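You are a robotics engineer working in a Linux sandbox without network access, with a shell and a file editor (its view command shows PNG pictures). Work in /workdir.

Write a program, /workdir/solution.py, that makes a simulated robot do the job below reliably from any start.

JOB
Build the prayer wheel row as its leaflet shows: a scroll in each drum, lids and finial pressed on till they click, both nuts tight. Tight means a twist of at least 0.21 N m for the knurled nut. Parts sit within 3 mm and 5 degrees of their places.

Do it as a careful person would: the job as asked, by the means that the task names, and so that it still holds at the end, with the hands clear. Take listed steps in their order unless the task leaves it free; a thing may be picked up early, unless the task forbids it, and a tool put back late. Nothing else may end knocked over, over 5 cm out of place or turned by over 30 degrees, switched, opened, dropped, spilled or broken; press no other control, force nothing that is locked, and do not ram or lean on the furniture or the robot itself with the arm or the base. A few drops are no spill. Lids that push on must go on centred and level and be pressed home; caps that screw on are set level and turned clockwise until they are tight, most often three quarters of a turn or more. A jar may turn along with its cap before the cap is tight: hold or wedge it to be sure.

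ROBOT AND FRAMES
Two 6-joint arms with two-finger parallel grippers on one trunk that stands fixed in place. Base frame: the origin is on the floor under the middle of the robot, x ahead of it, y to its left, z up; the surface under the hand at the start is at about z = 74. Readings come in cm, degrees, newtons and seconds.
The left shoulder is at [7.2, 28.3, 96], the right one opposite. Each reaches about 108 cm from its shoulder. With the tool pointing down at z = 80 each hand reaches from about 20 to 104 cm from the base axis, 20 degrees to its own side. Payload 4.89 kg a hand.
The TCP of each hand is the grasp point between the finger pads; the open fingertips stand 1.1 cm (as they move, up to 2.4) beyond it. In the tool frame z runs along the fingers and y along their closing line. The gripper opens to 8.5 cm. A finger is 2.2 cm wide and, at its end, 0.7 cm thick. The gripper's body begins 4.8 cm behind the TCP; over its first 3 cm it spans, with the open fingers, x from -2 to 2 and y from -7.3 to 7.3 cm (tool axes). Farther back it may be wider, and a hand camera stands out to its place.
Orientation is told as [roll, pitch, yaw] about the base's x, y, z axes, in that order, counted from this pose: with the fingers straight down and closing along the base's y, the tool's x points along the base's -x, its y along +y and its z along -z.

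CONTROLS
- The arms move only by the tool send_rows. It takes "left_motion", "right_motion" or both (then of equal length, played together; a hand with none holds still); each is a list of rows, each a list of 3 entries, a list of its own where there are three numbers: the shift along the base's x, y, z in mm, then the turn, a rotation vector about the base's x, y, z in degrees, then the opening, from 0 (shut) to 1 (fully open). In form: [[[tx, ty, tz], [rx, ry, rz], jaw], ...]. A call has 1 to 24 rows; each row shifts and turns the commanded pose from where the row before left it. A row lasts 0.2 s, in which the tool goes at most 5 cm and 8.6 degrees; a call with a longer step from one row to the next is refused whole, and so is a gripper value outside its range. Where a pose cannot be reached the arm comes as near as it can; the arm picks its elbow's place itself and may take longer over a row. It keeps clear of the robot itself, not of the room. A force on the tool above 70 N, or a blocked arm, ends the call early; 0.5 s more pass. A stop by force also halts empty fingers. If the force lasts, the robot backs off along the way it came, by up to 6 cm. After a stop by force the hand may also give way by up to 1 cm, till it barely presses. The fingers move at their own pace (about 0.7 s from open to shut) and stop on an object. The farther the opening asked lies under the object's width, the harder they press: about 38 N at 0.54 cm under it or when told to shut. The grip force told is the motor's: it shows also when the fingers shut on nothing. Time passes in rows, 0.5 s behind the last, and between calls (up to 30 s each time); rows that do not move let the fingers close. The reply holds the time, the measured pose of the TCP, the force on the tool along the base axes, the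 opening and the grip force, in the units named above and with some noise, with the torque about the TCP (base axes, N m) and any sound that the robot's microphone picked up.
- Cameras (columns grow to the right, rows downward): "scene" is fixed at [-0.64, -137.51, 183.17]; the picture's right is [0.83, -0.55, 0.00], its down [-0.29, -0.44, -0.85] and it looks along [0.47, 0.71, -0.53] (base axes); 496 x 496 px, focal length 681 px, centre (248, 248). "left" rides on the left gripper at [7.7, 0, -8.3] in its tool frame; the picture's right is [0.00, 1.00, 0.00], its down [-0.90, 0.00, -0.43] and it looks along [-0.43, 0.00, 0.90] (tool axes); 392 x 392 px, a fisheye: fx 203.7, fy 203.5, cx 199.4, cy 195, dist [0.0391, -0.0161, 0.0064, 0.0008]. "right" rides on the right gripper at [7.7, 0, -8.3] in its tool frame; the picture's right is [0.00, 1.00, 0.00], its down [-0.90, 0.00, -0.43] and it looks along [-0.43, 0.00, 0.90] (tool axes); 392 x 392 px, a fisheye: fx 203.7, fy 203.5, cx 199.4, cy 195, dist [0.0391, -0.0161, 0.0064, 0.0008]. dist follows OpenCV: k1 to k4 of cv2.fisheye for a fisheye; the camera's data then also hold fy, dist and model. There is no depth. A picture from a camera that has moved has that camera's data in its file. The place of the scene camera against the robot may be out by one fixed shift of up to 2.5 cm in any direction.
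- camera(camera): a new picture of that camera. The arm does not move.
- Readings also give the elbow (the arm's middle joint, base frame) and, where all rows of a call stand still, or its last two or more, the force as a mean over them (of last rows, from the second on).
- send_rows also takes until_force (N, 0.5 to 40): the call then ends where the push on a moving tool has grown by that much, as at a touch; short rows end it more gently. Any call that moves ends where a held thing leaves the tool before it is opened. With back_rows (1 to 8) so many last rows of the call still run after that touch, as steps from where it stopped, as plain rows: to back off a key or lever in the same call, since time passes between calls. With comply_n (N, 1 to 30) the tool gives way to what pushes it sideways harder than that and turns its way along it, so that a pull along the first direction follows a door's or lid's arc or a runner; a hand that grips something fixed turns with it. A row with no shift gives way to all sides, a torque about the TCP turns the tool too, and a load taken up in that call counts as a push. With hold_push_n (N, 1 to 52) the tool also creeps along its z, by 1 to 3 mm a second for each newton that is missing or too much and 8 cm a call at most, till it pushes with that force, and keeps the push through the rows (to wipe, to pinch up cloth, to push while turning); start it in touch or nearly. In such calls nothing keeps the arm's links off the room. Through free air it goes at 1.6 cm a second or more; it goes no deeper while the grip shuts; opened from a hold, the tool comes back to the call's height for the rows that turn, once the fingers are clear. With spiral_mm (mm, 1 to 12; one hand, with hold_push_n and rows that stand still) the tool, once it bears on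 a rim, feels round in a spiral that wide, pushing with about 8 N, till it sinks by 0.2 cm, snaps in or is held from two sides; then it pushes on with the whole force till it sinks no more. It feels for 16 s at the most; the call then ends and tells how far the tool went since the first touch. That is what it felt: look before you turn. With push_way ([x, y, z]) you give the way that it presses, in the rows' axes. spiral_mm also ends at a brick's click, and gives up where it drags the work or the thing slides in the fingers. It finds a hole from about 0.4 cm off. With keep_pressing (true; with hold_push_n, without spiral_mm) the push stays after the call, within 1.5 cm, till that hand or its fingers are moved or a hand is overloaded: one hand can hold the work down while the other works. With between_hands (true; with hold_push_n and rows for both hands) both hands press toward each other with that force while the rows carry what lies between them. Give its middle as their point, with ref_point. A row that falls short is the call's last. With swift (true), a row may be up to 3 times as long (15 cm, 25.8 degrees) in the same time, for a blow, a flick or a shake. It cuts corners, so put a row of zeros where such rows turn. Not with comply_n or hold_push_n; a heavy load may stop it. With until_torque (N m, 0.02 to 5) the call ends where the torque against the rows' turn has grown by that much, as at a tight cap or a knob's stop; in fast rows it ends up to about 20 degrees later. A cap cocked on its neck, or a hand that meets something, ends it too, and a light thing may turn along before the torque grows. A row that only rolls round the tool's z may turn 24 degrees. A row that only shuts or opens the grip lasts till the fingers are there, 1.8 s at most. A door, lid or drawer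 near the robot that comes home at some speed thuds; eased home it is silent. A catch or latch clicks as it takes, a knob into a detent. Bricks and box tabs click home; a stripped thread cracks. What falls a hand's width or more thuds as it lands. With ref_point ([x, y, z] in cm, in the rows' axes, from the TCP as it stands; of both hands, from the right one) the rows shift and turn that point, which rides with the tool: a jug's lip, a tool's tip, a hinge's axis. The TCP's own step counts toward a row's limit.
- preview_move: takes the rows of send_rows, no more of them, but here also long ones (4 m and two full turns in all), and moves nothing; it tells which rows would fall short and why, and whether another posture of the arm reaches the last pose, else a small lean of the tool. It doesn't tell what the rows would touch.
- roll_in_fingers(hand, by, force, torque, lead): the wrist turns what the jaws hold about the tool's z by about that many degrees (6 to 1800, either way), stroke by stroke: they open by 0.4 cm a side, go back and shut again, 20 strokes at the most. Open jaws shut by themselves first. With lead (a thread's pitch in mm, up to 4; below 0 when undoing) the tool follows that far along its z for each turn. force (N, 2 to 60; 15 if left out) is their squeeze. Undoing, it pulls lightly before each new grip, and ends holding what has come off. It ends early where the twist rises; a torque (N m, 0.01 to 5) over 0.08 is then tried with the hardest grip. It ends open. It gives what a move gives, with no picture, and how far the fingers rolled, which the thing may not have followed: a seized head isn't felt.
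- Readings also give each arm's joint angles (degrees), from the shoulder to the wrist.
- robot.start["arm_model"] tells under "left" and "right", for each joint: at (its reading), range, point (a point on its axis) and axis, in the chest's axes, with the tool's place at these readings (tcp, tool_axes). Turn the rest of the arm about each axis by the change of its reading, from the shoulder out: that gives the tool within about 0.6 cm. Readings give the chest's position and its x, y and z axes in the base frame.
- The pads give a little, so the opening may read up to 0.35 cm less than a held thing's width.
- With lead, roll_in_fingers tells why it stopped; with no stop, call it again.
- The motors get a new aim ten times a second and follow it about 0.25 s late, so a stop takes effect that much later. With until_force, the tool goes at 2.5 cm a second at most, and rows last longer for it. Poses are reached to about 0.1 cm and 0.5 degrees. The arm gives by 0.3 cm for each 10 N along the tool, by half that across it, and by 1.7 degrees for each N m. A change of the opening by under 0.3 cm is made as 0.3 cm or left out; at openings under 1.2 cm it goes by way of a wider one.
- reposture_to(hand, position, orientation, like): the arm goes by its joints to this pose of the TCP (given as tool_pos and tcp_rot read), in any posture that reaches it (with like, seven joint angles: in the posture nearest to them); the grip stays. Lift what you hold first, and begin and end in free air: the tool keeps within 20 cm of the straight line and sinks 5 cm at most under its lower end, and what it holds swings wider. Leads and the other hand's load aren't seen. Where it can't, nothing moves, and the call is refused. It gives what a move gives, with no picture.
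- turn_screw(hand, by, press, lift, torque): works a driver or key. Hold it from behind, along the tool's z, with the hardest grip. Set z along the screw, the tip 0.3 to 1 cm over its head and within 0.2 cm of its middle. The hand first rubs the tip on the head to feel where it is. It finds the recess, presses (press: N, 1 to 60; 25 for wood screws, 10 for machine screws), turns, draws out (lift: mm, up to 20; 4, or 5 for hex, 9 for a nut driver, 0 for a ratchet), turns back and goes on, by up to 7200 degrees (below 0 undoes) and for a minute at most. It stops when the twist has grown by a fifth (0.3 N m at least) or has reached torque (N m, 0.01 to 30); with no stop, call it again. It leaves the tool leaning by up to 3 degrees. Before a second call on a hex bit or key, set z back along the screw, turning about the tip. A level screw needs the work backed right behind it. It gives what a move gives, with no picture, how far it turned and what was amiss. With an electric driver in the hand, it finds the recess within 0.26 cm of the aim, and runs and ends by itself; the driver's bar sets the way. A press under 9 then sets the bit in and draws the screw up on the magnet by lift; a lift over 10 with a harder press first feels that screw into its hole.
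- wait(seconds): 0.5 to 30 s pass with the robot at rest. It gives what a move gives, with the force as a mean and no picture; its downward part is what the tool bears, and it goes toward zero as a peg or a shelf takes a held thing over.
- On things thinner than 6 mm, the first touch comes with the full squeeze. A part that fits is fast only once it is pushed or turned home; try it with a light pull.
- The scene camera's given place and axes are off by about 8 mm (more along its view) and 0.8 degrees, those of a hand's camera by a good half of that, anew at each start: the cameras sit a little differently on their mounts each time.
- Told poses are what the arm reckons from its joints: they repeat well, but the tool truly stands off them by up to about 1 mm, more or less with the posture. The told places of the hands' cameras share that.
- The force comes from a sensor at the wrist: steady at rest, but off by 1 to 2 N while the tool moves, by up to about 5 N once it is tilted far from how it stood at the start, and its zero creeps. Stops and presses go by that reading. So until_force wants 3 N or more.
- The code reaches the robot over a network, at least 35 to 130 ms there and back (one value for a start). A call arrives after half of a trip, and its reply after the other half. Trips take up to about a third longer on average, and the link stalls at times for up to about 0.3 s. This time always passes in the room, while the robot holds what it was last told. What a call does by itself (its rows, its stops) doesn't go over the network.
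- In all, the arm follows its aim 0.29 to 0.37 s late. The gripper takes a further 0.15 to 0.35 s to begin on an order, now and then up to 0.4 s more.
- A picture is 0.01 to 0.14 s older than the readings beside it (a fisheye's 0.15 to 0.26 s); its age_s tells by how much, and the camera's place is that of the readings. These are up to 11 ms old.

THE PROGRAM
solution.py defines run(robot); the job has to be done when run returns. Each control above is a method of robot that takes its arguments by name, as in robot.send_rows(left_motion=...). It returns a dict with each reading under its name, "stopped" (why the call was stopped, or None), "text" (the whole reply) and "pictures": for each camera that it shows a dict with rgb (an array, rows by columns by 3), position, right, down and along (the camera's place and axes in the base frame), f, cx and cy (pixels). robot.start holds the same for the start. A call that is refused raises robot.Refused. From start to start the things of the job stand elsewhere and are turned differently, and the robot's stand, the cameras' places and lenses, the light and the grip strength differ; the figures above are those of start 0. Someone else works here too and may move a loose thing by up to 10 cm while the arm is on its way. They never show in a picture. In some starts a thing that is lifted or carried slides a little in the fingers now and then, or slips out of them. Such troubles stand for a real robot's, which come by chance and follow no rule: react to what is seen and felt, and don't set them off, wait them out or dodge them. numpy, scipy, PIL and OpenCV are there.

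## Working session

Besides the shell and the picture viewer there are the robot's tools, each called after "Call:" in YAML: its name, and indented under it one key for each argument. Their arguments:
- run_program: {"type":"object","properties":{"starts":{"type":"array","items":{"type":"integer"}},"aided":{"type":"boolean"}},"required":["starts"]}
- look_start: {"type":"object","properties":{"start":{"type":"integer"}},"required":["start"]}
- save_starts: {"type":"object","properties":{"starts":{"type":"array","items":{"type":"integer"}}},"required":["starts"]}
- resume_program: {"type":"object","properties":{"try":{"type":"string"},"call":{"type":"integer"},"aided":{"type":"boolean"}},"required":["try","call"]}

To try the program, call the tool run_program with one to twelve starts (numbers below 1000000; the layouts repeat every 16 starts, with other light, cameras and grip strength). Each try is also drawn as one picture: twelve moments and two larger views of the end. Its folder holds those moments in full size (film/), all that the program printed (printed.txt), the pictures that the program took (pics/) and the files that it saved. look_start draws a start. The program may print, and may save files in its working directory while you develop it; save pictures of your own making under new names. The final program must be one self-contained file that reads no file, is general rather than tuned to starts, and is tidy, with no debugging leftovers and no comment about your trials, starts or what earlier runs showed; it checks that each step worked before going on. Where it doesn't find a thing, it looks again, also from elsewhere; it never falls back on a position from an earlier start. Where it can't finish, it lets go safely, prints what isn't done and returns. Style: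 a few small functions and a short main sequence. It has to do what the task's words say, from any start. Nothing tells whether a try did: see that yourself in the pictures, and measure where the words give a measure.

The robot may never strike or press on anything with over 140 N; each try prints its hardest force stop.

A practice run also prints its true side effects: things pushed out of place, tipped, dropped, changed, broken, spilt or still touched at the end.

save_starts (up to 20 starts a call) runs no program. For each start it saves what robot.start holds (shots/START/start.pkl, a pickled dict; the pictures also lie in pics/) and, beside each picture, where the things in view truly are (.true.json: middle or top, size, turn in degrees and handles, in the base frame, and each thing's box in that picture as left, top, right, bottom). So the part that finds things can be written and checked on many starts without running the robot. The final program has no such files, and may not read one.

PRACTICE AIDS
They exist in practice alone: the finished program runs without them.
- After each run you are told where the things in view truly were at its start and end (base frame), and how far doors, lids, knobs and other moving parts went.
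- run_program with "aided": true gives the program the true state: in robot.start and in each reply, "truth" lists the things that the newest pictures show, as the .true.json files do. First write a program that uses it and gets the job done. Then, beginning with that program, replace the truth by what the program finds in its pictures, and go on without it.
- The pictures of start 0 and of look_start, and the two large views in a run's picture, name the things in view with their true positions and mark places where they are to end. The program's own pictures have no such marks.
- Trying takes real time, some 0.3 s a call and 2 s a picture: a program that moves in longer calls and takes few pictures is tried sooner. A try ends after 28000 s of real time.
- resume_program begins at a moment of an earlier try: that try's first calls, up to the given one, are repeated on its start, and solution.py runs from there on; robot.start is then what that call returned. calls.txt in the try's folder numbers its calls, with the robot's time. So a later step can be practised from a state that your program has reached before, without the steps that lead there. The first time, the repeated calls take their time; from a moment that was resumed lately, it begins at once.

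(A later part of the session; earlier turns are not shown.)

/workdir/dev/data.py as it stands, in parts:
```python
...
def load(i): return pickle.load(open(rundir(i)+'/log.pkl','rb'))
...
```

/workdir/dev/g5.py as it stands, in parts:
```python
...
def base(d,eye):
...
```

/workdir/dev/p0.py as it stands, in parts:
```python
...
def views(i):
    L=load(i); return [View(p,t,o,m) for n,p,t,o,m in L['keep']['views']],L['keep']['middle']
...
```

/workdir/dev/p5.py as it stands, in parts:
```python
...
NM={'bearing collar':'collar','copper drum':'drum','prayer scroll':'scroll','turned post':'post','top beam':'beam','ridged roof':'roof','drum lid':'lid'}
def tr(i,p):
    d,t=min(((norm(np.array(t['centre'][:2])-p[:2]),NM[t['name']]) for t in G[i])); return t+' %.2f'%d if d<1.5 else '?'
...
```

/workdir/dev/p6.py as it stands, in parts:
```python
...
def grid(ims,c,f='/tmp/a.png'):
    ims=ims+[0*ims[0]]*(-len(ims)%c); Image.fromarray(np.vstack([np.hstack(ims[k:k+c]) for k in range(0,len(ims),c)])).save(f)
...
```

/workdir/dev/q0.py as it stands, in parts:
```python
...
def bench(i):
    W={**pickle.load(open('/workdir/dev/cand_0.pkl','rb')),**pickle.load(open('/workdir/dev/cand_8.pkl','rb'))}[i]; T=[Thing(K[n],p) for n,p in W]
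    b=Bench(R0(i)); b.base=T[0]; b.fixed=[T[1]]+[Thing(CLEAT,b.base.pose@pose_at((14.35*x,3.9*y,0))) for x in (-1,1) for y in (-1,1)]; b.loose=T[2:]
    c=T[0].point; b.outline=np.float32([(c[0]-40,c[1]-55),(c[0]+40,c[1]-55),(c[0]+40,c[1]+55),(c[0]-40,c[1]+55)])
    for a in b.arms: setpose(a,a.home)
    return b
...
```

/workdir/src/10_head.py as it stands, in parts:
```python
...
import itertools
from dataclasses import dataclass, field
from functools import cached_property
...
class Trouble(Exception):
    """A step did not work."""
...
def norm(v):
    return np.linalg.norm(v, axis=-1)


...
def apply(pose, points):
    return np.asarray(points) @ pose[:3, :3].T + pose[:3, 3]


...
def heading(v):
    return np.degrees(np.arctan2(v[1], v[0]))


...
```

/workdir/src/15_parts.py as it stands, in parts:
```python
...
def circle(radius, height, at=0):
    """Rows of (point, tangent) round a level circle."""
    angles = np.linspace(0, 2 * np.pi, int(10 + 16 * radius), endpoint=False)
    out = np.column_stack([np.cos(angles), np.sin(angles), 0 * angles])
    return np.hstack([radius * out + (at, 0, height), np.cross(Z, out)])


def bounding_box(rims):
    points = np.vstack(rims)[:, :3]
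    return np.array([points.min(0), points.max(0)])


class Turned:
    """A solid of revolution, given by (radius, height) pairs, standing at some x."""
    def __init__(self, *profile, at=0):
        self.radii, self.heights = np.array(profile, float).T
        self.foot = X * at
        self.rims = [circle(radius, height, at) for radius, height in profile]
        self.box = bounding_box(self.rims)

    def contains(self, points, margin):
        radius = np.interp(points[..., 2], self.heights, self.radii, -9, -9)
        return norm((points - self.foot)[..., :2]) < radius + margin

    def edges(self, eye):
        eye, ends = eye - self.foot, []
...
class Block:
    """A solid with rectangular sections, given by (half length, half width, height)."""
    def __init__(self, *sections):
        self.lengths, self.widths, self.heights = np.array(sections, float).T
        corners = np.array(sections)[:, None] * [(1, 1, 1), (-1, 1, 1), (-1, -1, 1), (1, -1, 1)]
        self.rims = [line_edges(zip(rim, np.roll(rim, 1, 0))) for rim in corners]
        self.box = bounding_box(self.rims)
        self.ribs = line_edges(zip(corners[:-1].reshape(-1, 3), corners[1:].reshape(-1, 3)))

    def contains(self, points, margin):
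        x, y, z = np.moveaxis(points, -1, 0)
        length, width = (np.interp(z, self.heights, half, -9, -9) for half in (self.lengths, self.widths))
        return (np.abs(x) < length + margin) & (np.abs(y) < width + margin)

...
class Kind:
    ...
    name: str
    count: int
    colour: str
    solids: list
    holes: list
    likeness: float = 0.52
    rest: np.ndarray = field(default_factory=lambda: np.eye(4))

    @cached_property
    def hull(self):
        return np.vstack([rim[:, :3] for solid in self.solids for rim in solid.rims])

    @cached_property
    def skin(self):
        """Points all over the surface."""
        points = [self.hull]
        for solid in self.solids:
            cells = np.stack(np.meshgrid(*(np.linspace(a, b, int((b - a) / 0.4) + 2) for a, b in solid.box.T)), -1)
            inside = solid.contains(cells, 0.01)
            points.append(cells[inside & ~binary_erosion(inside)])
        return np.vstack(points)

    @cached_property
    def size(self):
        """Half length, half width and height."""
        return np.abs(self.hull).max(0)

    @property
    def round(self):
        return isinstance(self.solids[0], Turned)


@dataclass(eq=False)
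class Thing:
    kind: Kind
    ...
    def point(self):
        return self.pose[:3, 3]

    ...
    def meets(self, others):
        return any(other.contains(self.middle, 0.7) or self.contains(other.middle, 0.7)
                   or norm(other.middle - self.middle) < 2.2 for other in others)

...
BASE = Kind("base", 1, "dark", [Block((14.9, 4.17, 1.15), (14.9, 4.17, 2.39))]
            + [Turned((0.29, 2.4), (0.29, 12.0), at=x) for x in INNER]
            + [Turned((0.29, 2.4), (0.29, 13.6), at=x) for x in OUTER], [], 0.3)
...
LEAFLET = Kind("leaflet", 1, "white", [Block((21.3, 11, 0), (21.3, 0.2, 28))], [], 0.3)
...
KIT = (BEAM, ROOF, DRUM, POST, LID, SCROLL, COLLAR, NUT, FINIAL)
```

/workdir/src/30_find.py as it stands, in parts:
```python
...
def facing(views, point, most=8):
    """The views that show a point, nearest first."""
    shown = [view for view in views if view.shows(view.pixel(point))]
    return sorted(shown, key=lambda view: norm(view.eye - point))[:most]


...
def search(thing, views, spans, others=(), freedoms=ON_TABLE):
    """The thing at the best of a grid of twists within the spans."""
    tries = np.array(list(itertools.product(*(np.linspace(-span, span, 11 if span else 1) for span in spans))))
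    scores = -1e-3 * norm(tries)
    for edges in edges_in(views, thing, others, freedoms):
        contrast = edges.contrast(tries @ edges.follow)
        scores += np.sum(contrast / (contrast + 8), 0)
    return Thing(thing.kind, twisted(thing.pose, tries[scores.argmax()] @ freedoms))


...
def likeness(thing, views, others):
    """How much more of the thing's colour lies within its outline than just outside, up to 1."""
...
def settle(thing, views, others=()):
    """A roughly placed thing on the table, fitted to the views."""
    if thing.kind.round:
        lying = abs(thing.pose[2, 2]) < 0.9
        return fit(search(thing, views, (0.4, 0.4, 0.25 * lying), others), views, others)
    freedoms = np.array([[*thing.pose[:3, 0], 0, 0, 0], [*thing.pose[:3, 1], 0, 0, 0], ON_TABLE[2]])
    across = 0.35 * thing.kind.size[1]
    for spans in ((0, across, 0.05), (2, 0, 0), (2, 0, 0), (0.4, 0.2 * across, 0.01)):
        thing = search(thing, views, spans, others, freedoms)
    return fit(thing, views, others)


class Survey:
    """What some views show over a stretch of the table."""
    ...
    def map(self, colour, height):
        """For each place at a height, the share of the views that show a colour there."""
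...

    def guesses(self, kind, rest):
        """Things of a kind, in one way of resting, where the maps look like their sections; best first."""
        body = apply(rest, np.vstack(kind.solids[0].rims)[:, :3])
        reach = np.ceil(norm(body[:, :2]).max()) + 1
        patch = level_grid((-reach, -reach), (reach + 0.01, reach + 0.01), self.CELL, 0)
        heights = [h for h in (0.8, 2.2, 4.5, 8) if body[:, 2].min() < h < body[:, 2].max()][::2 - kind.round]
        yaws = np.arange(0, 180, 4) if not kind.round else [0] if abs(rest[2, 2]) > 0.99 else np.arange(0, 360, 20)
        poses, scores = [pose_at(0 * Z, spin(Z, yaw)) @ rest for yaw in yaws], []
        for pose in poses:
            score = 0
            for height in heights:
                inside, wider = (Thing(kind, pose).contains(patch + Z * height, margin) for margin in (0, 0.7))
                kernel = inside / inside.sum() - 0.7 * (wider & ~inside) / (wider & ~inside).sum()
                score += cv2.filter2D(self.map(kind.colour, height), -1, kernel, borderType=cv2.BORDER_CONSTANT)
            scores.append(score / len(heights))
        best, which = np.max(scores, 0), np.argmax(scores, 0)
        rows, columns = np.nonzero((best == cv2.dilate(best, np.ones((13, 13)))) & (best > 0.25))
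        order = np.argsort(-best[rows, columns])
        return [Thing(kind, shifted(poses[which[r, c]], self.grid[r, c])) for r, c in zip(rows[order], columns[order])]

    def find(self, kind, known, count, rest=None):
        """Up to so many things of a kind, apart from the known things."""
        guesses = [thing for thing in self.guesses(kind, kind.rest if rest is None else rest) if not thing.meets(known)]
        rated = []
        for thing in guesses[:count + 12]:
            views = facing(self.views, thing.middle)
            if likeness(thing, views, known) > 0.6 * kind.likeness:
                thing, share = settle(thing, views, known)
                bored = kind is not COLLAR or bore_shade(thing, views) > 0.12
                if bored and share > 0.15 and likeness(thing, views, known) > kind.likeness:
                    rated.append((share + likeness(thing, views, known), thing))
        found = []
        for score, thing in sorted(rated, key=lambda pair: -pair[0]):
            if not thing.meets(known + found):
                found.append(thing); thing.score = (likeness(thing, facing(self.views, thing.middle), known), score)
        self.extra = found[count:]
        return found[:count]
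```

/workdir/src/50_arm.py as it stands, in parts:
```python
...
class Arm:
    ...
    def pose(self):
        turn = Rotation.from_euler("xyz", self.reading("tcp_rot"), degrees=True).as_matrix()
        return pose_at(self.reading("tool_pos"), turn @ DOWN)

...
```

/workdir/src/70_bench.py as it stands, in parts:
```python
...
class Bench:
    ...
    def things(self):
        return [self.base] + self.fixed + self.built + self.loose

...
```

```bash
cd /workdir; cat dev/q0.py dev/e8.py dev/logwrap.py dev/data.py dev/p0.py dev/p5.py dev/p6.py dev/p8.py dev/p13.py
```

```text
import sys,glob,time; sys.path.insert(0,'/workdir/dev')
from data import *
for f in sorted(glob.glob('/workdir/src/*.py')): exec(compile(open(f).read(),f,'exec'))
K={k.name:k for k in KIT+(BASE,LEAFLET)}
class R0:
    def __init__(s,i): s.start=pickle.load(open(f'/workdir/shots/{i}/start.pkl','rb'))
def setpose(a,p):
    a.reply=dict(a.reply); a.reply[a.name+'_tool_pos']=p[:3,3]; a.reply[a.name+'_tcp_rot']=Rotation.from_matrix(p[:3,:3]@DOWN).as_euler('xyz',degrees=True)
def bench(i):
    W={**pickle.load(open('/workdir/dev/cand_0.pkl','rb')),**pickle.load(open('/workdir/dev/cand_8.pkl','rb'))}[i]; T=[Thing(K[n],p) for n,p in W]
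    b=Bench(R0(i)); b.base=T[0]; b.fixed=[T[1]]+[Thing(CLEAT,b.base.pose@pose_at((14.35*x,3.9*y,0))) for x in (-1,1) for y in (-1,1)]; b.loose=T[2:]
    c=T[0].point; b.outline=np.float32([(c[0]-40,c[1]-55),(c[0]+40,c[1]-55),(c[0]+40,c[1]+55),(c[0]-40,c[1]+55)])
    for a in b.arms: setpose(a,a.home)
    return b
if __name__=='__main__':
  for i in map(int,sys.argv[1:]):
    b=bench(i); t0=time.time(); out=[]
    try:
      for st in STEPS:
        places=list(st.places)
        while places:
            P=Planner(b,st); things=[t for t in b.loose if t.kind is st.kind]
            p=P.direct(things,places) or P.fetch(things,places); a=p.arm
            for o in b.arms:
                if o is not a: setpose(o,o.home)
            H=np.linalg.inv(p.pick)@p.thing.pose; th=round(np.degrees(np.arccos(np.clip(-H[2,2],-1,1))))
            r1=b.room(a).route(shifted(p.pick,Z*LOOK),st.width+GAPE); setpose(a,shifted(p.pick,Z*LOOK)); b.loose.remove(p.thing)
            rise=LOOK if p.place is None else st.tip-st.stop+1
            r2=b.room(a).route(shifted(p.put,Z*rise),st.width,Thing(st.kind,H)); setpose(a,shifted(p.put,Z*(rise+4)))
            out.append(f"{st.kind.name[:3]}{a.name[0].upper()}{th}"+('*' if p.place is None else '')+('v' if len(r1)+len(r2)>6 else ''))
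            if p.place is None:
                q=p.put@H; b.loose.append(Thing(st.kind,pose_at((*q[:2,3],TABLE),spin(Z,heading(q[:,2] if st.kind is FINIAL else q[:,0])))@st.kind.rest))
            else: b.built.append(Thing(st.kind,b.at(p.place,st.seat))); places.remove(p.place)
    except Trouble as e: out.append('TROUBLE '+str(e))
    print(i,round(time.time()-t0),' '.join(out),flush=True)
def run(robot):
    arms=[Arm(robot,'left'),Arm(robot,'right')]
    middle=np.mean([a.pose[:3,3] for a in arms],0); middle[2]=TABLE
    arms[1].park()
    V=[]
    for a in arms:
        a.move(a.raised(a.pose,102))
        try: vs=a.calibrate(middle+(10,22*a.side,0))
        except Trouble as e: print(e); vs=[]
        print(a.name,a.mount[:3].round(3),np.degrees(a.mount[3:]).round(2),len(vs))
        for dx,dy,yaw in ((12,14,0),(12,44,0),(34,44,150),(34,14,130)):
            vs.append(a.look_from(middle+(dx,dy*a.side,28),tool_turn(-yaw*a.side)))
        a.park(); V+=[(a.name,v.picture,v.tool,v.opening,a.mount) for v in vs]
    _keep['views']=V; _keep['middle']=middle


import pickle as _pk, traceback as _tb
_run = run
_keep = {}
class _Log:
    def __init__(s, r): s._r = r; s.start = r.start; s.Refused = r.Refused; s.log = [('start', {}, r.start)]
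    def __getattr__(s, n):
        f = getattr(s._r, n)
        def g(**k):
            try: rep = f(**k)
            except s.Refused as e:
                s.log.append((n, k, str(e))); raise
            s.log.append((n, k, rep)); return rep
        return g
def run(robot):
    L = _Log(robot)
    try: _run(L)
    finally: _pk.dump(dict(log=L.log, keep=_keep), open('log.pkl', 'wb'))
import pickle,glob,sys,numpy as np
def rundir(i): return sorted(glob.glob(f'/workdir/runs/01[234]_start{i}'))[-1]
def load(i): return pickle.load(open(rundir(i)+'/log.pkl','rb'))
def truth(L):
    out=[]
    for n,k,r in L['log']:
        if isinstance(r,dict) and r.get('truth'):
            T=r['truth']
            if isinstance(T,dict): T=sum([v if isinstance(v,list) else v.get('things',[]) for v in T.values()],[])
            out+=T
    return out
import sys; sys.path.insert(0,'/workdir/dev')
from data import *
exec(open('/workdir/src/10_head.py').read()); exec(open('/workdir/src/15_parts.py').read()); exec(open('/workdir/src/20_view.py').read())
exec(open('/workdir/src/30_find.py').read())
from PIL import Image
G=pickle.load(open('/workdir/dev/truth.pkl','rb'))
def views(i):
    L=load(i); return [View(p,t,o,m) for n,p,t,o,m in L['keep']['views']],L['keep']['middle']
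def valid(uv):
    u,v=uv[...,0],uv[...,1]
    return (np.abs(uv-195.5).max(-1)<193)&(norm(uv-(199,195))<225)&((v<228)|((np.abs(u-199)<65)&(v<335)))
from p0 import *
import time
NM={'bearing collar':'collar','copper drum':'drum','prayer scroll':'scroll','turned post':'post','top beam':'beam','ridged roof':'roof','drum lid':'lid'}
def tr(i,p):
    d,t=min(((norm(np.array(t['centre'][:2])-p[:2]),NM[t['name']]) for t in G[i])); return t+' %.2f'%d if d<1.5 else '?'
if __name__=='__main__':
  R={}
  for i in map(int,sys.argv[1:]):
    V,m=views(i); t0=time.time(); S=Survey(V,m[:2]+(-18,-72),m[:2]+(64,72)); R[i]=[]
    for k in KIT:
        for g in S.guesses(k,k.rest):
            vs=facing(V,g.point+Z); l0=likeness(g,vs)
            if l0<0.2: continue
            f,sh=fit(g,vs); R[i].append((k.name,f.pose,S.last,likeness(f,vs),sh,tr(i,f.point)))
    print(i,time.time()-t0,len(R[i]))
  pickle.dump(R,open('/tmp/cand_%s.pkl'%sys.argv[1],'wb'))
from p5 import *
def overlay(v,t,half,n=300,others=(),col=(0,255,255),C=None):
    C=apply(t.pose,Z*min(t.kind.size[2]/2,5)) if C is None else C
    d=unit(C-v.eye); r=unit(np.cross(d,Z)); dn=np.cross(d,r)
    a=np.linspace(-half,half,n); g=C+a[None,:,None]*r+a[:,None,None]*dn
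    im=sample(v.rgb,v.pixel(g),cv2.INTER_CUBIC).copy()
    if col is None: return im
    P=t.edges(v.eye)[0]
    for o in others: P=P[~o.hides(P,v.eye)]
    q=P-v.eye; q=q*(norm(C-v.eye)/(q@d))[:,None]
    for u,w in zip(q@r,q@dn): cv2.circle(im,(int(round((u+half)/2/half*(n-1))),int(round((w+half)/2/half*(n-1)))),0 if n<250 else 1,col,-1)
    return im
def grid(ims,c,f='/tmp/a.png'):
    ims=ims+[0*ims[0]]*(-len(ims)%c); Image.fromarray(np.vstack([np.hstack(ims[k:k+c]) for k in range(0,len(ims),c)])).save(f)
if __name__=='__main__':
  ims=[];B={}
  for i in range(16):
    V,m=views(i); S=Survey(V,m[:2]+(-18,-60),m[:2]+(64,60)); out=[]
    for g in list(S.guesses(BASE,np.eye(4)))[:4]:
        vs=facing(V,g.point+Z*2,6); t0=time.time(); fr=np.array([[*g.pose[:3,0],0,0,0],[*g.pose[:3,1],0,0,0],[0,0,0,0,0,1]])
        f=search(g,vs,(0,1,0.06),(),fr); f=search(f,vs,(3,0,0),(),fr); f=search(f,vs,(0.6,0.3,0.015),(),fr); f,sh=fit(f,vs); out.append((sh,likeness(f,vs),g,f,vs))
    sh,l,g,f,vs=max(out,key=lambda r:r[0]); B[i]=f.pose
    print(i,g.point.round(2),f.point.round(2),round(heading(f.pose[:,0]),1),[(round(r[0],2),round(r[1],2)) for r in out],time.time()-t0)
    ims.append(overlay(vs[0],f,18,400))
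  grid(ims,4); pickle.dump(B,open('bases.pkl','wb'))
from p6 import *
R={}
for i in map(int,sys.argv[1:]):
    V,m=views(i); t0=time.time(); S=Survey(V,m[:2]+(-18,-72),m[:2]+(70,72)); W=[]; ex=[]
    for k in (BASE,LEAFLET)+KIT: W+=S.find(k,W,k.count); ex+=S.extra
    R[i]=[(t.kind.name,t.pose) for t in W]; lf=[t for t in W if t.kind is LEAFLET]
    print(i,round(time.time()-t0,1),len(W),'missing',[k.name for k in (BASE,LEAFLET)+KIT if sum(t.kind is k for t in W)<k.count],'extra',[(t.kind.name,np.round(t.score,2).tolist()) for t in ex],
      'wrong',[t.kind.name for t in W if t.kind.name in NM.values() and tr(i,t.point).split()[0]!=t.kind.name],
      'low',[(t.kind.name,np.round(t.score,2).tolist()) for t in W if t.score[0]<t.kind.likeness+.13], [((t.point-W[0].point).round(1).tolist()[:2],round(heading(t.pose[:,0]))) for t in lf])
pickle.dump(R,open('/tmp/cand_%s.pkl'%sys.argv[1],'wb'))
from p6 import *
def pics(run):
    for e in pickle.load(open(f'/workdir/runs/{run}/log.pkl','rb')):
        if e.get('pic') is None: continue
        h,last=e['h'],e['r']
        if h=='scene': continue
        T=pose_at(last[h+'_tool_pos'],Rotation.from_euler('xyz',last[h+'_tcp_rot'],degrees=True).as_matrix()@DOWN)
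        yield h,e['pic'],T,last[h+'_opening']
if __name__=='__main__':
    cal=pickle.load(open('cal3.pkl','rb')); 
    ims=[];seen=set()
    for run in ('006_start3','007_start3','008_start3','009_start3','010_start3'):
        for h,p,T,o in pics(run):
            key=(h,round(o,1),T[2,3]>85)
            if key in seen: continue
            seen.add(key); v=View(p,T,o,np.array(cal[h])[:6]); im=v.rgb.copy(); y,z=o/2,fingertips(o)
            for s in (1,-1):
                for shape in ([(1.1,y,z),(1.1,y+.75,z),(1.1,y,z-3.8),(1.4,y+1.6,z-3.8)],[(1.4,y,z-3.8),(1.4,y+2.8,z-3.8),(2,0.5,-6),(2,7.3,-6)]):
                    P=np.array(shape); P=np.vstack([P,P*(-1,1,1)])*(1,s,1)
                    cv2.polylines(im,[cv2.convexHull(np.round(v.pixel(apply(T,P))).astype(np.int32))],True,(0,255,255))
            cv2.putText(im,'%s %.1f'%(h,o),(150,20),0,.5,(255,255,255)); ims.append(im)
    print(len(ims)); grid(ims[:24:2],4)
```

```bash
cd /workdir; cat dev/xlib.py dev/e6.py dev/e7.py; ls runs/010_start3 runs/010_start3/*; cat runs/010_start3/printed.txt | head -80
```

```text
import numpy as np, pickle
from scipy.spatial.transform import Rotation as Rot
DOWN=np.diag([-1.,1,-1])
def rpy(*a): return Rot.from_euler('xyz',a,degrees=True)
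class X:
    def __init__(s,robot): s.robot=robot; s.r=robot.start; s.log=[]
    def pose(s,h): return np.array(s.r[h+'_tool_pos']), rpy(*s.r[h+'_tcp_rot'])
    def show(s,h,tag=''):
        r=s.r; extra={k:v for k,v in r.items() if k not in('text','truth','pictures','time','stopped','chest position','chest axes','arm_model') and not k.startswith(('left_','right_')) and 'allow' not in k}
        extra={k:v for k,v in extra.items() if not k.startswith('stopped')}
        print(tag,r['time'],h[0],r[h+'_tool_pos'],r[h+'_tcp_rot'],'F',r.get(h+'_mean force',r[h+'_ft_force']),'op',r[h+'_opening'],r[h+'_grip_force'],(r['stopped'] or '').replace('stopped in row','STOP').replace('the force on the tool changed by as much as was asked','force').split(';')[0],extra or '')
    def rows(s,h,rows,**k):
        s.r=s.robot.send_rows(**{h+'_motion':rows},**k); return s.r
    def go(s,h,p,o=None,jaw=1.0,still=2,step=3.5,**k):
        p0,R0=s.pose(h); R1=R0 if o is None else (o if isinstance(o,Rot) else rpy(*o))
        d=np.array(p)-p0; rv=(R1*R0.inv()).as_rotvec(degrees=True)
        n=int(max(np.linalg.norm(d)/step,np.linalg.norm(rv)/8))+1
        rows=[[list(d*10/n),list(rv/n),jaw]]*n+[[[0,0,0],[0,0,0],jaw]]*still
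        while rows:
            s.rows(h,rows[:24],**k); rows=rows[24:]
            if s.r['stopped']: break
    def jaw(s,h,j,n=5): s.rows(h,[[[0,0,0],[0,0,0],j]]*n)
    def pic(s,h,tag=''):
        p=s.robot.camera(camera=h); q=p['pictures'][h]
        s.log.append(dict(tag=tag,h=h,pic=q,r={k:v for k,v in s.r.items() if k not in('pictures',)},truth=p.get('truth')))
        return q
    def save(s): pickle.dump(s.log,open('log.pkl','wb'))
    def camat(s,h,c,o,**k):
        R=rpy(*o); s.go(h,np.array(c)-R.as_matrix()@DOWN@np.array([7.7,0,-8.3]),R,**k)

    def pick(s,h,P,z,yaw,op=0.6,j=0.0,hi=97):
        s.go(h,[*P,hi],[0,0,yaw],jaw=op,still=0); s.go(h,[*P,z+2],[0,0,yaw],jaw=op); s.go(h,[*P,z],[0,0,yaw],jaw=op)
        s.jaw(h,j,3); s.show(h,'shut'); s.pic(h,'held'); s.go(h,[*P,hi],jaw=j,still=0)
    def down(s,h,cm,j,f=5,tag='down'):
        n=min(24,int(cm*10/2.5)+1); s.rows(h,[[[0,0,-cm*10/n],[0,0,0],j]]*n,until_force=f); s.show(h,tag); return s.r['stopped']
    def spiral(s,h,j,f=8,mm=4):
        s.rows(h,[[[0,0,0],[0,0,0],j]]*4,hold_push_n=f,spiral_mm=mm); s.show(h,'spiral')
    def over(s,h,T,z,yaw,j,hi=97):
        s.go(h,[*T,hi],[0,0,yaw],jaw=j,still=0); s.go(h,[*T,z+.5],[0,0,yaw],jaw=j); s.go(h,[*T,z],[0,0,yaw],jaw=j); s.show(h,'over'); s.pic(h,'over')
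    def leave(s,h,op,hi=97):
        s.jaw(h,op,3); s.show(h,'open'); p,_=s.pose(h); s.go(h,[p[0],p[1],hi],jaw=op); s.pic(h,'done')
def run(robot):
    x=X(robot); h='right'; B=np.array([83.0,-2.03])
    x.leave(h,0.5)
    x.pick(h,[73.52,-19.19],76.55,0,op=0.55,j=0)
    T=B+[0,-12.82]
    x.over(h,T,91.5,60,0)
    x.down(h,2.5,0,f=4); x.pic(h,'in')
    x.spiral(h,0,f=6,mm=3); x.pic(h,'in')
    for i in range(6):
        x.r=robot.roll_in_fingers(hand=h,by=360,force=20,torque=0.26,lead=1.0); x.show(h,'roll'); x.pic(h,'in')
        print([l for l in x.r['text'].split('\n') if not l.startswith(('left','right_','chest','time'))], x.r[h+'_wrist_torque'])
    x.leave(h,0.5)
    x.pick(h,[87.59,-30.0],78.85,93.7,op=0.5,j=0)
    x.over(h,B,93.5,90,0)
    x.down(h,3,0); x.pic(h,'in'); x.spiral(h,0); x.pic(h,'in')
    x.leave(h,0.5,hi=99)
    x.save()
def run(robot):
    x=X(robot); h='right'; B=np.array([83.05,-2.02])
    for i in range(4):
        x.r=robot.roll_in_fingers(hand=h,by=720,force=20,torque=0.26,lead=1.0); x.show(h,'roll'); x.pic(h,'in')
        print([l for l in x.r['text'].split('\n') if not l.startswith(('left','right_','chest','time'))], x.r[h+'_wrist_torque'])
        if x.r['fingers rolled']<700: break
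    x.jaw(h,0,2); x.show(h,'shut')
    for i in range(8):
        x.rows(h,[[[0,0,0],[0,0,-2],0]]+[[[0,0,0],[0,0,0],0]]*2); print(x.r[h+'_tcp_rot'],x.r[h+'_wrist_torque'],x.r.get('heard'))
        if abs(x.r[h+'_wrist_torque'][2])>0.3: break
    x.leave(h,0.5); p,_=x.pose(h); x.go(h,p,[0,0,0],jaw=.5)
    x.pick(h,[87.59,-30.0],78.85,93.7,op=0.5,j=0)
    x.over(h,B,93.5,90,0)
    x.down(h,3,0); x.pic(h,'in'); x.spiral(h,0); x.pic(h,'in')
    x.leave(h,0.5,hi=99)
    x.save()
runs/010_start3/calls.txt
runs/010_start3/film.png
runs/010_start3/log.pkl
runs/010_start3/printed.txt
runs/010_start3/solution.py

runs/010_start3:
calls.txt
film
film.png
log.pkl
pics
printed.txt
solution.py

runs/010_start3/film:
00_352s.png
01_371s.png
02_399s.png
03_428s.png
04_458s.png
05_487s.png
06_487s.png
07_517s.png
08_546s.png
09_577s.png
10_613s.png
11_617s.png

runs/010_start3/pics:
279_right.json
279_right.png
281_right.json
281_right.png
287_right.json
287_right.png
294_right.json
294_right.png
299_right.json
299_right.png
301_right.json
301_right.png
304_right.json
304_right.png
307_right.json
307_right.png
roll 567.1 r [83.12, -14.85, 89.28] [0.9, -0.1, 52.6] F [-0.19, -0.68, -0.04] op 4.13 0.1 the twist at the wrist rose to the torque asked for {'fingers rolled': 0.0, 'strokes': 2}
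['fingers rolled: 0.0', 'strokes: 2', 'stopped: the twist at the wrist rose to the torque asked for'] [0.07, -0.06, 0.01]
shut 568.8 r [83.12, -14.85, 89.28] [0.9, -0.1, 52.6] F [-0.17, -0.61, 0.05] op 2.72 39.5  
[0.7, -0.1, 51.2] [0.12, -0.08, 0.28] None
[0.9, -0.1, 49.6] [0.13, -0.05, 0.48] None
open 573.0 r [83.14, -14.83, 89.28] [0.8, -0.1, 48.6] F [-0.07, -0.88, -0.24] op 4.22 0.1  
shut 585.5 r [87.61, -30.05, 78.91] [0.3, 0.2, 93.6] F [0.29, -0.38, 0.52] op 1.6 39.6  
over 592.6 r [83.05, -2.05, 93.46] [-0.3, 0.0, 90.1] F [0.26, -0.46, -1.34] op 1.6 39.9  
down 595.4 r [83.06, -2.08, 91.7] [-0.3, 0.2, 90.2] F [-0.1, 0.4, 0.8] op 1.6 39.9 STOP 11 (right hand): force 
spiral 612.7 r [82.92, -1.95, 91.59] [-0.4, -0.1, 90.7] F [-1.11, -0.67, 6.16] op 1.6 39.5  {'the right tool went since the first touch': [-0.12, 0.12, -0.12]}
open 615.5 r [82.93, -1.95, 91.59] [-0.4, -0.1, 90.7] F [-0.1, -0.31, -0.12] op 4.22 0.0  
```

View /workdir/start0/pics/000_scene.png

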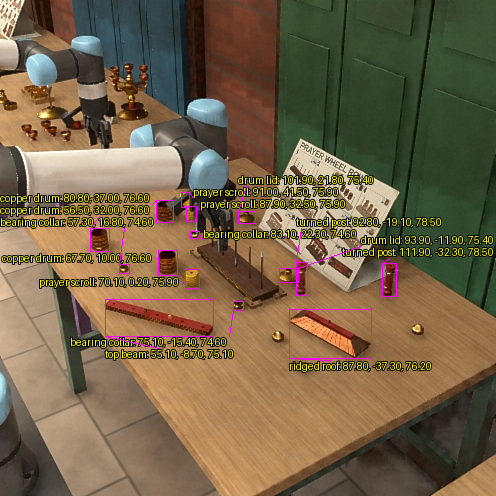

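View /workdir/runs/010_start3/film.png

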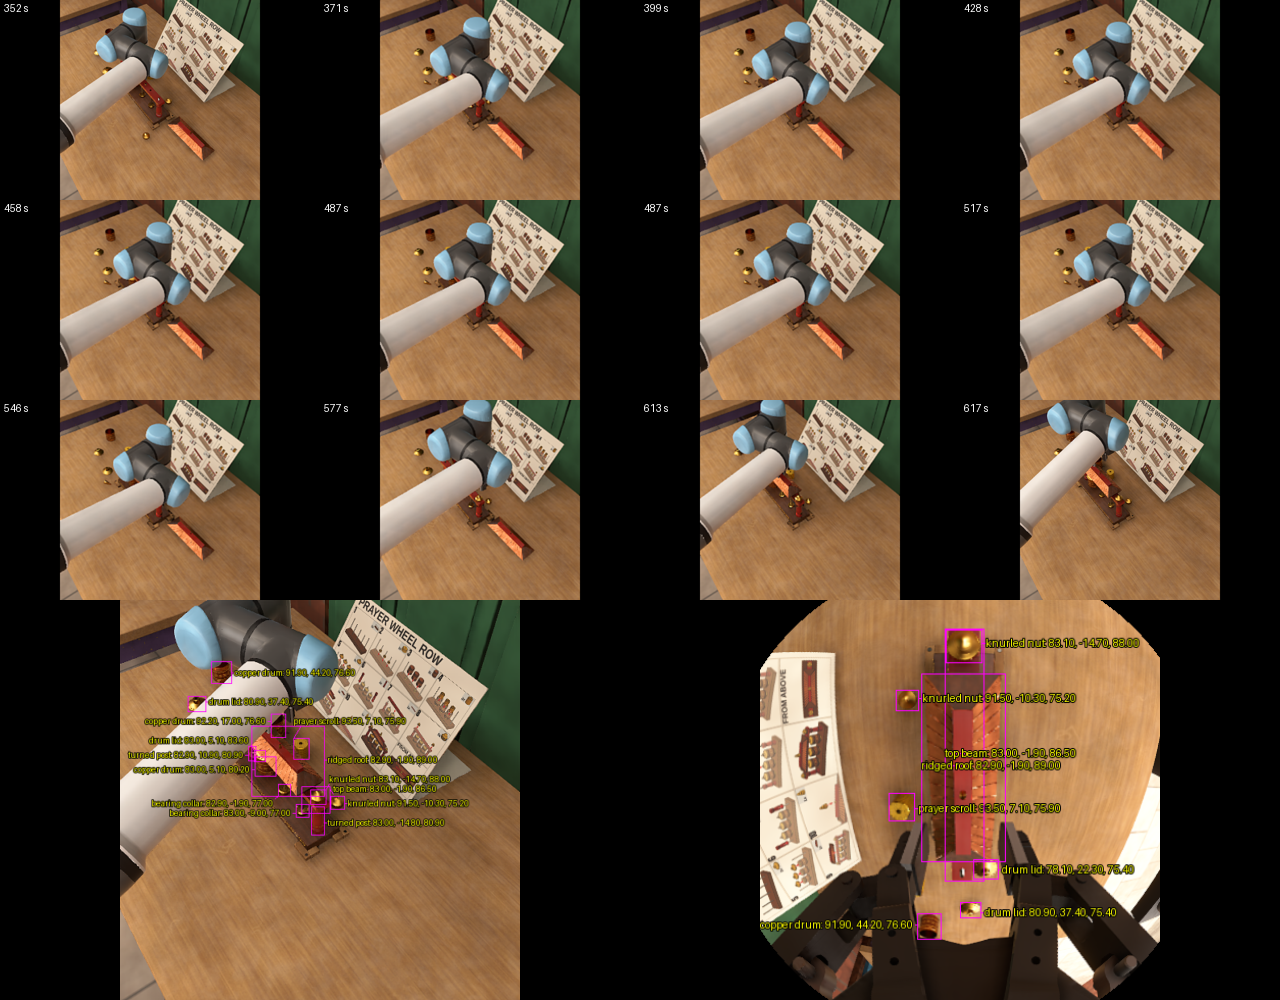

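```bash
cd /workdir/dev; export OMP_NUM_THREADS=1; cat > /tmp/f1.py <<'E'
import sys; sys.path.insert(0,'/workdir/dev')
from q0 import *
for i in range(16):
    b=bench(i); f=[t for t in b.loose if t.kind is FINIAL][0]
    print(i,b.base.point.round(1),'finial',f.point.round(1),round(heading(f.pose[:,2])),[round(min(norm(apply(t.pose,t.kind.skin)-f.middle)),1) for t in b.fixed[:1]], 'nuts',[t.point[:2].round().tolist() for t in b.loose if t.kind is NUT])
E
python /tmp/f1.py; tail -5 ../runs/010_start3/calls.txt
```

```text
0 [82.9 -2.1 74. ] finial [ 75.8 -44.9  75. ] 120 [np.float64(32.6)] nuts [[107.0, -49.0], [76.0, -32.0]]
1 [82.9  8.2 74. ] finial [65.4  9.7 75. ] 85 [np.float64(37.3)] nuts [[68.0, -31.0], [93.0, -20.0]]
2 [83.   8.2 74. ] finial [93.6 -0.8 75. ] 12 [np.float64(7.2)] nuts [[56.0, -13.0], [91.0, -40.0]]
3 [83.  -2.1 74. ] finial [73.4 16.4 75. ] -58 [np.float64(31.8)] nuts [[74.0, -19.0], [91.0, -10.0]]
4 [83.  -7.2 74. ] finial [ 98.1 -28.1  75. ] -130 [np.float64(7.0)] nuts [[97.0, -38.0], [93.0, -54.0]]
5 [83.  8. 74.] finial [73.7 23.8 75. ] -4 [np.float64(27.0)] nuts [[96.0, -31.0], [102.0, -20.0]]
6 [ 82.9 -12.2  74. ] finial [ 64.8 -34.3  75. ] -52 [np.float64(37.5)] nuts [[95.0, -29.0], [98.0, -54.0]]
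7 [83.1  3.  74. ] finial [98.5 11.6 75. ] -140 [np.float64(7.5)] nuts [[84.0, -16.0], [78.0, -38.0]]
8 [82.9 -2.  74. ] finial [ 57.7 -17.4  75. ] 85 [np.float64(47.8)] nuts [[62.0, -11.0], [96.0, -24.0]]
9 [ 82.9 -11.8  74. ] finial [ 94.6 -16.5  75. ] -143 [np.float64(8.2)] nuts [[93.0, -34.0], [101.0, -43.0]]
10 [ 83. -12.  74.] finial [ 83.9 -30.1  75. ] -7 [np.float64(18.7)] nuts [[94.0, -31.0], [75.0, -57.0]]
11 [83.2  8.  74. ] finial [ 65.6 -23.5  75. ] -101 [np.float64(41.6)] nuts [[94.0, -18.0], [102.0, -16.0]]
12 [82.9 -1.9 74. ] finial [ 64.1 -19.6  75. ] -35 [np.float64(37.8)] nuts [[102.0, -35.0], [94.0, -7.0]]
13 [82.9  3.1 74. ] finial [71.3 -3.8 75. ] 44 [np.float64(30.5)] nuts [[67.0, -45.0], [83.0, -41.0]]
14 [83.   7.9 74. ] finial [72.4  8.4 75. ] 21 [np.float64(29.6)] nuts [[94.0, -40.0], [94.0, -18.0]]
15 [ 68.1 -46.9  74. ] finial [ 50.8 -39.9  75. ] -108 [np.float64(39.3)] nuts [[84.0, -79.0], [80.0, -57.0]]
252 612.7 s send_rows
253 612.8 s camera
254 615.5 s send_rows
255 617.2 s send_rows
256 617.2 s camera
```

```bash
cd /workdir/dev; export OMP_NUM_THREADS=1; cat > /tmp/f2.py <<'E'
import sys; sys.path.insert(0,'/workdir/dev')
from p6 import *
ims=[]
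C={**pickle.load(open('cand_0.pkl','rb')),**pickle.load(open('cand_8.pkl','rb'))}
for i in range(16):
    V,m=views(i); S=Survey(V,m[:2]+(-18,-72),m[:2]+(70,72))
    w=S.map('wood',0); wood=cv2.morphologyEx(np.uint8(w>0.5),cv2.MORPH_OPEN,np.ones((9,9)))
    cs,_=cv2.findContours(wood,cv2.RETR_EXTERNAL,cv2.CHAIN_APPROX_SIMPLE); hull=cv2.convexHull(max(cs,key=cv2.contourArea))
    im=np.dstack([np.uint8(w*200)]*3); cv2.polylines(im,[hull],True,(255,0,0),2)
    for n,p in C[i]: cv2.circle(im,np.int32((p[:2,3]-S.grid[0,0,:2])*4),5,(0,255,0),-1)
    ims.append(cv2.resize(im,None,fx=.5,fy=.5,interpolation=cv2.INTER_AREA)); print(i,m.round(1),(C[i][0][1][:3,3]-m).round(1), (np.array([p[:2,3] for n,p in C[i]])-m[:2]).min(0).round(),(np.array([p[:2,3] for n,p in C[i]])-m[:2]).max(0).round())
h=min(a.shape[0] for a in ims); w=min(a.shape[1] for a in ims)
grid([a[:h,:w] for a in ims],8)
E
python /tmp/f2.py
```

```text
0 [60.7  2.9 74. ] [22.2 -5.   0. ] [ -6. -52.] [53. 39.]
1 [59.4 -4.9 74. ] [23.6 13.1  0. ] [ -1. -38.] [54. 68.]
2 [58.7  6.2 74. ] [24.2  1.9  0. ] [ -3. -46.] [55. 54.]
3 [53.  -2.1 74. ] [30. -0.  0.] [  7. -29.] [63. 46.]
4 [57.7 -7.1 74. ] [25.3 -0.1  0. ] [ -2. -47.] [56. 43.]
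5 [57.6 10.4 74. ] [25.4 -2.5  0. ] [ -4. -42.] [55. 49.]
6 [52.7 -6.6 74. ] [30.2 -5.6  0. ] [  4. -47.] [61. 45.]
7 [57.1  5.5 74. ] [26.  -2.5  0. ] [  0. -43.] [59. 51.]
8 [58.9  4.5 74. ] [23.9 -6.5  0. ] [ -6. -46.] [54. 38.]
9 [ 65.3 -13.4  74. ] [17.6  1.6  0. ] [-11. -35.] [47. 51.]
10 [62.  -6.7 74. ] [21.  -5.3  0. ] [ -2. -59.] [53. 45.]
11 [64.8  4.8 74. ] [18.4  3.1  0. ] [-11. -38.] [48. 50.]
12 [57.8 -7.7 74. ] [25.1  5.8  0. ] [ -5. -41.] [58. 58.]
13 [59.8  0.3 74. ] [23.1  2.8  0. ] [ -6. -45.] [54. 50.]
14 [64.9  6.4 74. ] [18.1  1.6  0. ] [-10. -46.] [49. 47.]
15 [ 46.9 -27.   74. ] [ 21.2 -19.9   0. ] [ -9. -65.] [53. 27.]
```

View /tmp/a.png

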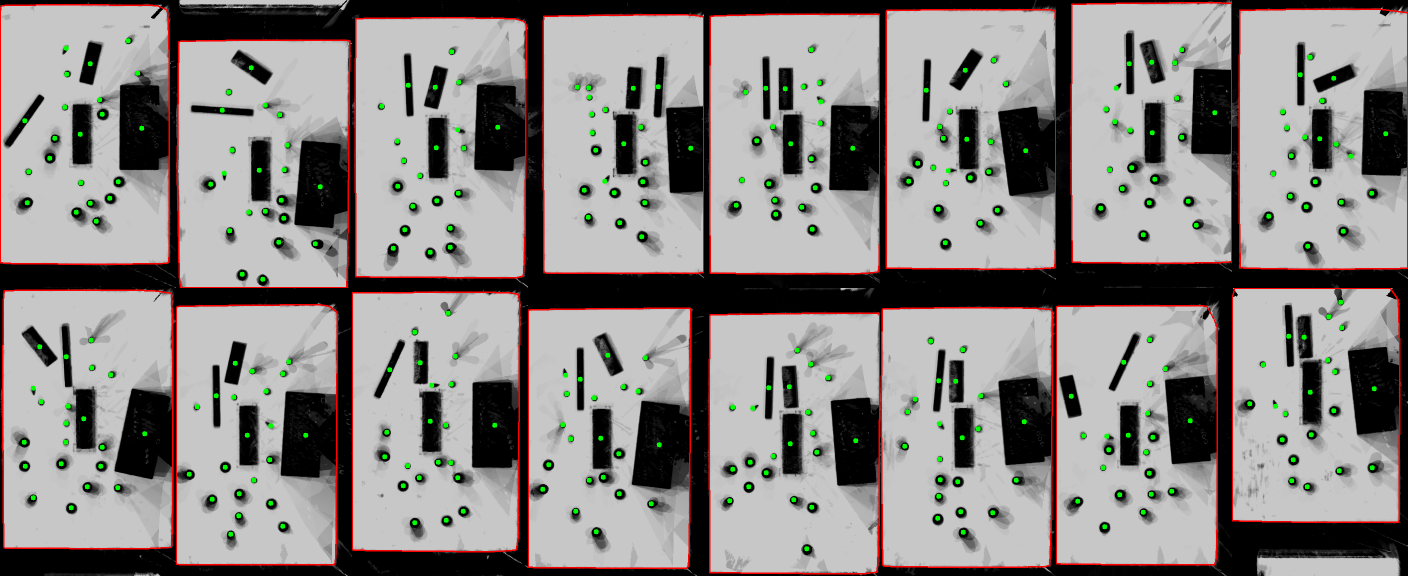

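```bash
cd /workdir; cp -r src /tmp/src_bak; python - <<'E'
import re
def sub(f,a,b,n=1):
    s=open(f).read(); assert a in s,(f,a); open(f,'w').write(s.replace(a,b,n))
f='src/10_head.py'
sub(f,"from dataclasses import dataclass, field","from dataclasses import dataclass, field, replace")
f='src/15_parts.py'
sub(f,"""        self.box = bounding_box(self.rims)

    def contains(self, points, margin):
        radius""","""        self.box = bounding_box(self.rims)

    def moved(self, along, up):
        return Turned(*zip(self.radii, self.heights + up), at=self.foot[0] + along)

    def contains(self, points, margin):
        radius""")
sub(f,"""corners[1:].reshape(-1, 3)))

""","""corners[1:].reshape(-1, 3)))

    def moved(self, along, up):
        return Block(*zip(self.lengths, self.widths, self.heights + up))

""")
sub(f,"""        return isinstance(self.solids[0], Turned)
""","""        return isinstance(self.solids[0], Turned)

    def joined(self, part, along, up):
        return replace(self, solids=self.solids + [solid.moved(along, up) for solid in part.solids])
""")
f='src/30_find.py'
sub(f,"""found.append(thing); thing.score = (likeness(thing, facing(self.views, thing.middle), known), score)
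        self.extra = found[count:]
""","""found.append(thing)
""")
sub(f,"for score, thing in sorted","for _, thing in sorted")
sub(f,"""    def guesses(self, kind, rest):""","""    @cached_property
    def outline(self):
        \"\"\"The corners of the table.\"\"\"
        wood = cv2.morphologyEx(np.uint8(self.map("wood", 0) > 0.5), cv2.MORPH_OPEN, np.ones((9, 9)))
        contours, _ = cv2.findContours(wood, cv2.RETR_EXTERNAL, cv2.CHAIN_APPROX_SIMPLE)
        if not contours:
            raise Trouble("the table does not show")
        columns, rows = cv2.convexHull(max(contours, key=cv2.contourArea))[:, 0].T
        return np.float32(self.grid[rows, columns, :2])

    def on_table(self, point, margin=0):
        return cv2.pointPolygonTest(self.outline, (float(point[0]), float(point[1])), True) > margin

    def guesses(self, kind, rest):""")
sub(f,"""    def find(self, kind, known, count, rest=None):
        \"\"\"Up to so many things of a kind, apart from the known things.\"\"\"
        guesses = [thing for thing in self.guesses(kind, kind.rest if rest is None else rest) if not thing.meets(known)]
""","""    def find(self, kind, rest, known, count):
        \"\"\"Up to so many things of a kind, apart from the known things.\"\"\"
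        guesses = [thing for thing in self.guesses(kind, rest) if self.on_table(thing.point) and not thing.meets(known)]
""")
sub(f,"for spans in ((0, across, 0.05), (2, 0, 0), (2, 0, 0), (0.4, 0.2 * across, 0.01)):","for spans in ((0, across, 0.05), (4, 0, 0), (0.8, 0.2 * across, 0.01)):")
sub(f,"""    tries = np.array(list(itertools.product(*(np.linspace(-span, span, 11 if span else 1) for span in spans))))
""","""    count = 41 if np.count_nonzero(spans) == 1 else 11
    tries = np.array(list(itertools.product(*(np.linspace(-span, span, count if span else 1) for span in spans))))
""")
E
cat > dev/p15.py <<'E'
from p6 import *
B=pickle.load(open('bases.pkl','rb'))
for i in map(int,sys.argv[2:]):
    V,m=views(i); t0=time.time()
    if sys.argv[1]=='8': V=V[6:10]+V[16:]
    S=Survey(V,m[:2]+(-25,-80),m[:2]+(72,80)); W=[]
    for k in (BASE,LEAFLET)+KIT: W+=S.find(k,k.rest,W,k.count)
    print(i,round(time.time()-t0,1),len(W),'missing',[k.name for k in (BASE,LEAFLET)+KIT if sum(t.kind is k for t in W)<k.count],
      'wrong',[t.kind.name for t in W if t.kind.name in NM.values() and tr(i,t.point).split()[0]!=t.kind.name],'maxerr',max(float((tr(i,t.point).split()+['9'])[1]) for t in W if t.kind.name in NM.values()),W[0].point.round(2),round(heading(W[0].pose[:,0]),1),flush=True)
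E
cd dev; export OMP_NUM_THREADS=1; (python p15.py 20 0 1 2 3 4 5 6 7 > /tmp/o1 2>&1 & python p15.py 20 8 9 10 11 12 13 14 15 > /tmp/o2 2>&1; wait); cat /tmp/o1 /tmp/o2;  (python p15.py 8 0 1 2 3 4 5 6 7 > /tmp/o1 2>&1 & python p15.py 8 8 9 10 11 12 13 14 15 > /tmp/o2 2>&1; wait); cat /tmp/o1 /tmp/o2
```

```text
0 16.5 21 missing [] wrong [] maxerr 0.28 [82.92 -2.11 74.  ] 89.8
1 14.4 21 missing [] wrong [] maxerr 0.23 [82.93  8.17 74.  ] 90.1
2 16.2 21 missing [] wrong [] maxerr 0.37 [82.96  8.19 74.  ] 90.2
3 12.4 21 missing [] wrong [] maxerr 0.15 [82.98 -2.08 74.  ] 89.9
4 14.8 21 missing [] wrong [] maxerr 0.22 [82.99 -7.19 74.  ] 89.7
5 14.3 21 missing [] wrong [] maxerr 0.18 [82.99  7.95 74.  ] 89.8
6 12.5 21 missing [] wrong [] maxerr 0.19 [ 82.91 -12.16  74.  ] 90.0
7 13.8 21 missing [] wrong [] maxerr 0.34 [83.1   3.03 74.  ] 90.0
8 13.7 21 missing [] wrong [] maxerr 0.18 [82.89 -1.99 74.  ] 89.9
9 16.6 21 missing [] wrong [] maxerr 0.21 [ 82.94 -11.84  74.  ] 90.0
10 14.2 21 missing [] wrong [] maxerr 0.14 [ 83.   -12.03  74.  ] 90.0
11 15.4 21 missing [] wrong [] maxerr 0.23 [83.03  8.09 74.  ] 90.1
12 15.7 21 missing [] wrong [] maxerr 0.24 [82.91 -1.91 74.  ] 89.9
13 14.8 21 missing [] wrong [] maxerr 0.16 [82.94  3.08 74.  ] 90.1
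14 13.0 21 missing [] wrong [] maxerr 0.14 [83.01  7.98 74.  ] 90.1
15 12.9 21 missing [] wrong [] maxerr 0.29 [ 68.12 -46.92  74.  ] 90.3
0 10.1 21 missing [] wrong [] maxerr 0.31 [127.79  30.18  74.  ] 89.8
1 8.2 21 missing [] wrong [] maxerr 0.28 [82.89  8.13 74.  ] 90.1
2 10.2 21 missing [] wrong [] maxerr 0.28 [82.87  8.09 74.  ] 89.9
3 9.0 20 missing ['leaflet'] wrong [] maxerr 0.15 [83.03 -2.06 74.  ] 90.2
4 10.3 21 missing [] wrong [] maxerr 0.25 [82.89 -7.17 74.  ] 90.1
5 10.3 21 missing [] wrong [] maxerr 0.15 [83.01  8.01 74.  ] 90.1
6 9.9 21 missing [] wrong [] maxerr 0.21 [ 82.91 -12.15  74.  ] 90.0
7 10.4 21 missing [] wrong [] maxerr 0.25 [83.1   3.01 74.  ] 90.0
8 9.4 21 missing [] wrong [] maxerr 0.15 [127.31 -45.97  74.  ] 90.1
9 9.2 21 missing [] wrong [] maxerr 0.23 [ 82.95 -11.84  74.  ] 90.0
10 8.8 21 missing [] wrong [] maxerr 0.18 [ 83.02 -12.01  74.  ] 90.1
11 11.6 21 missing [] wrong [] maxerr 0.2 [82.83  8.08 74.  ] 88.6
12 10.1 21 missing [] wrong [] maxerr 0.22 [82.92 -1.95 74.  ] 90.0
13 10.6 21 missing [] wrong [] maxerr 0.12 [82.91  3.03 74.  ] 90.1
14 12.1 21 missing [] wrong [] maxerr 0.27 [83.02  7.93 74.  ] 90.1
15 9.7 21 missing [] wrong [] maxerr 0.23 [ 68.05 -46.94  74.  ] 90.4
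```

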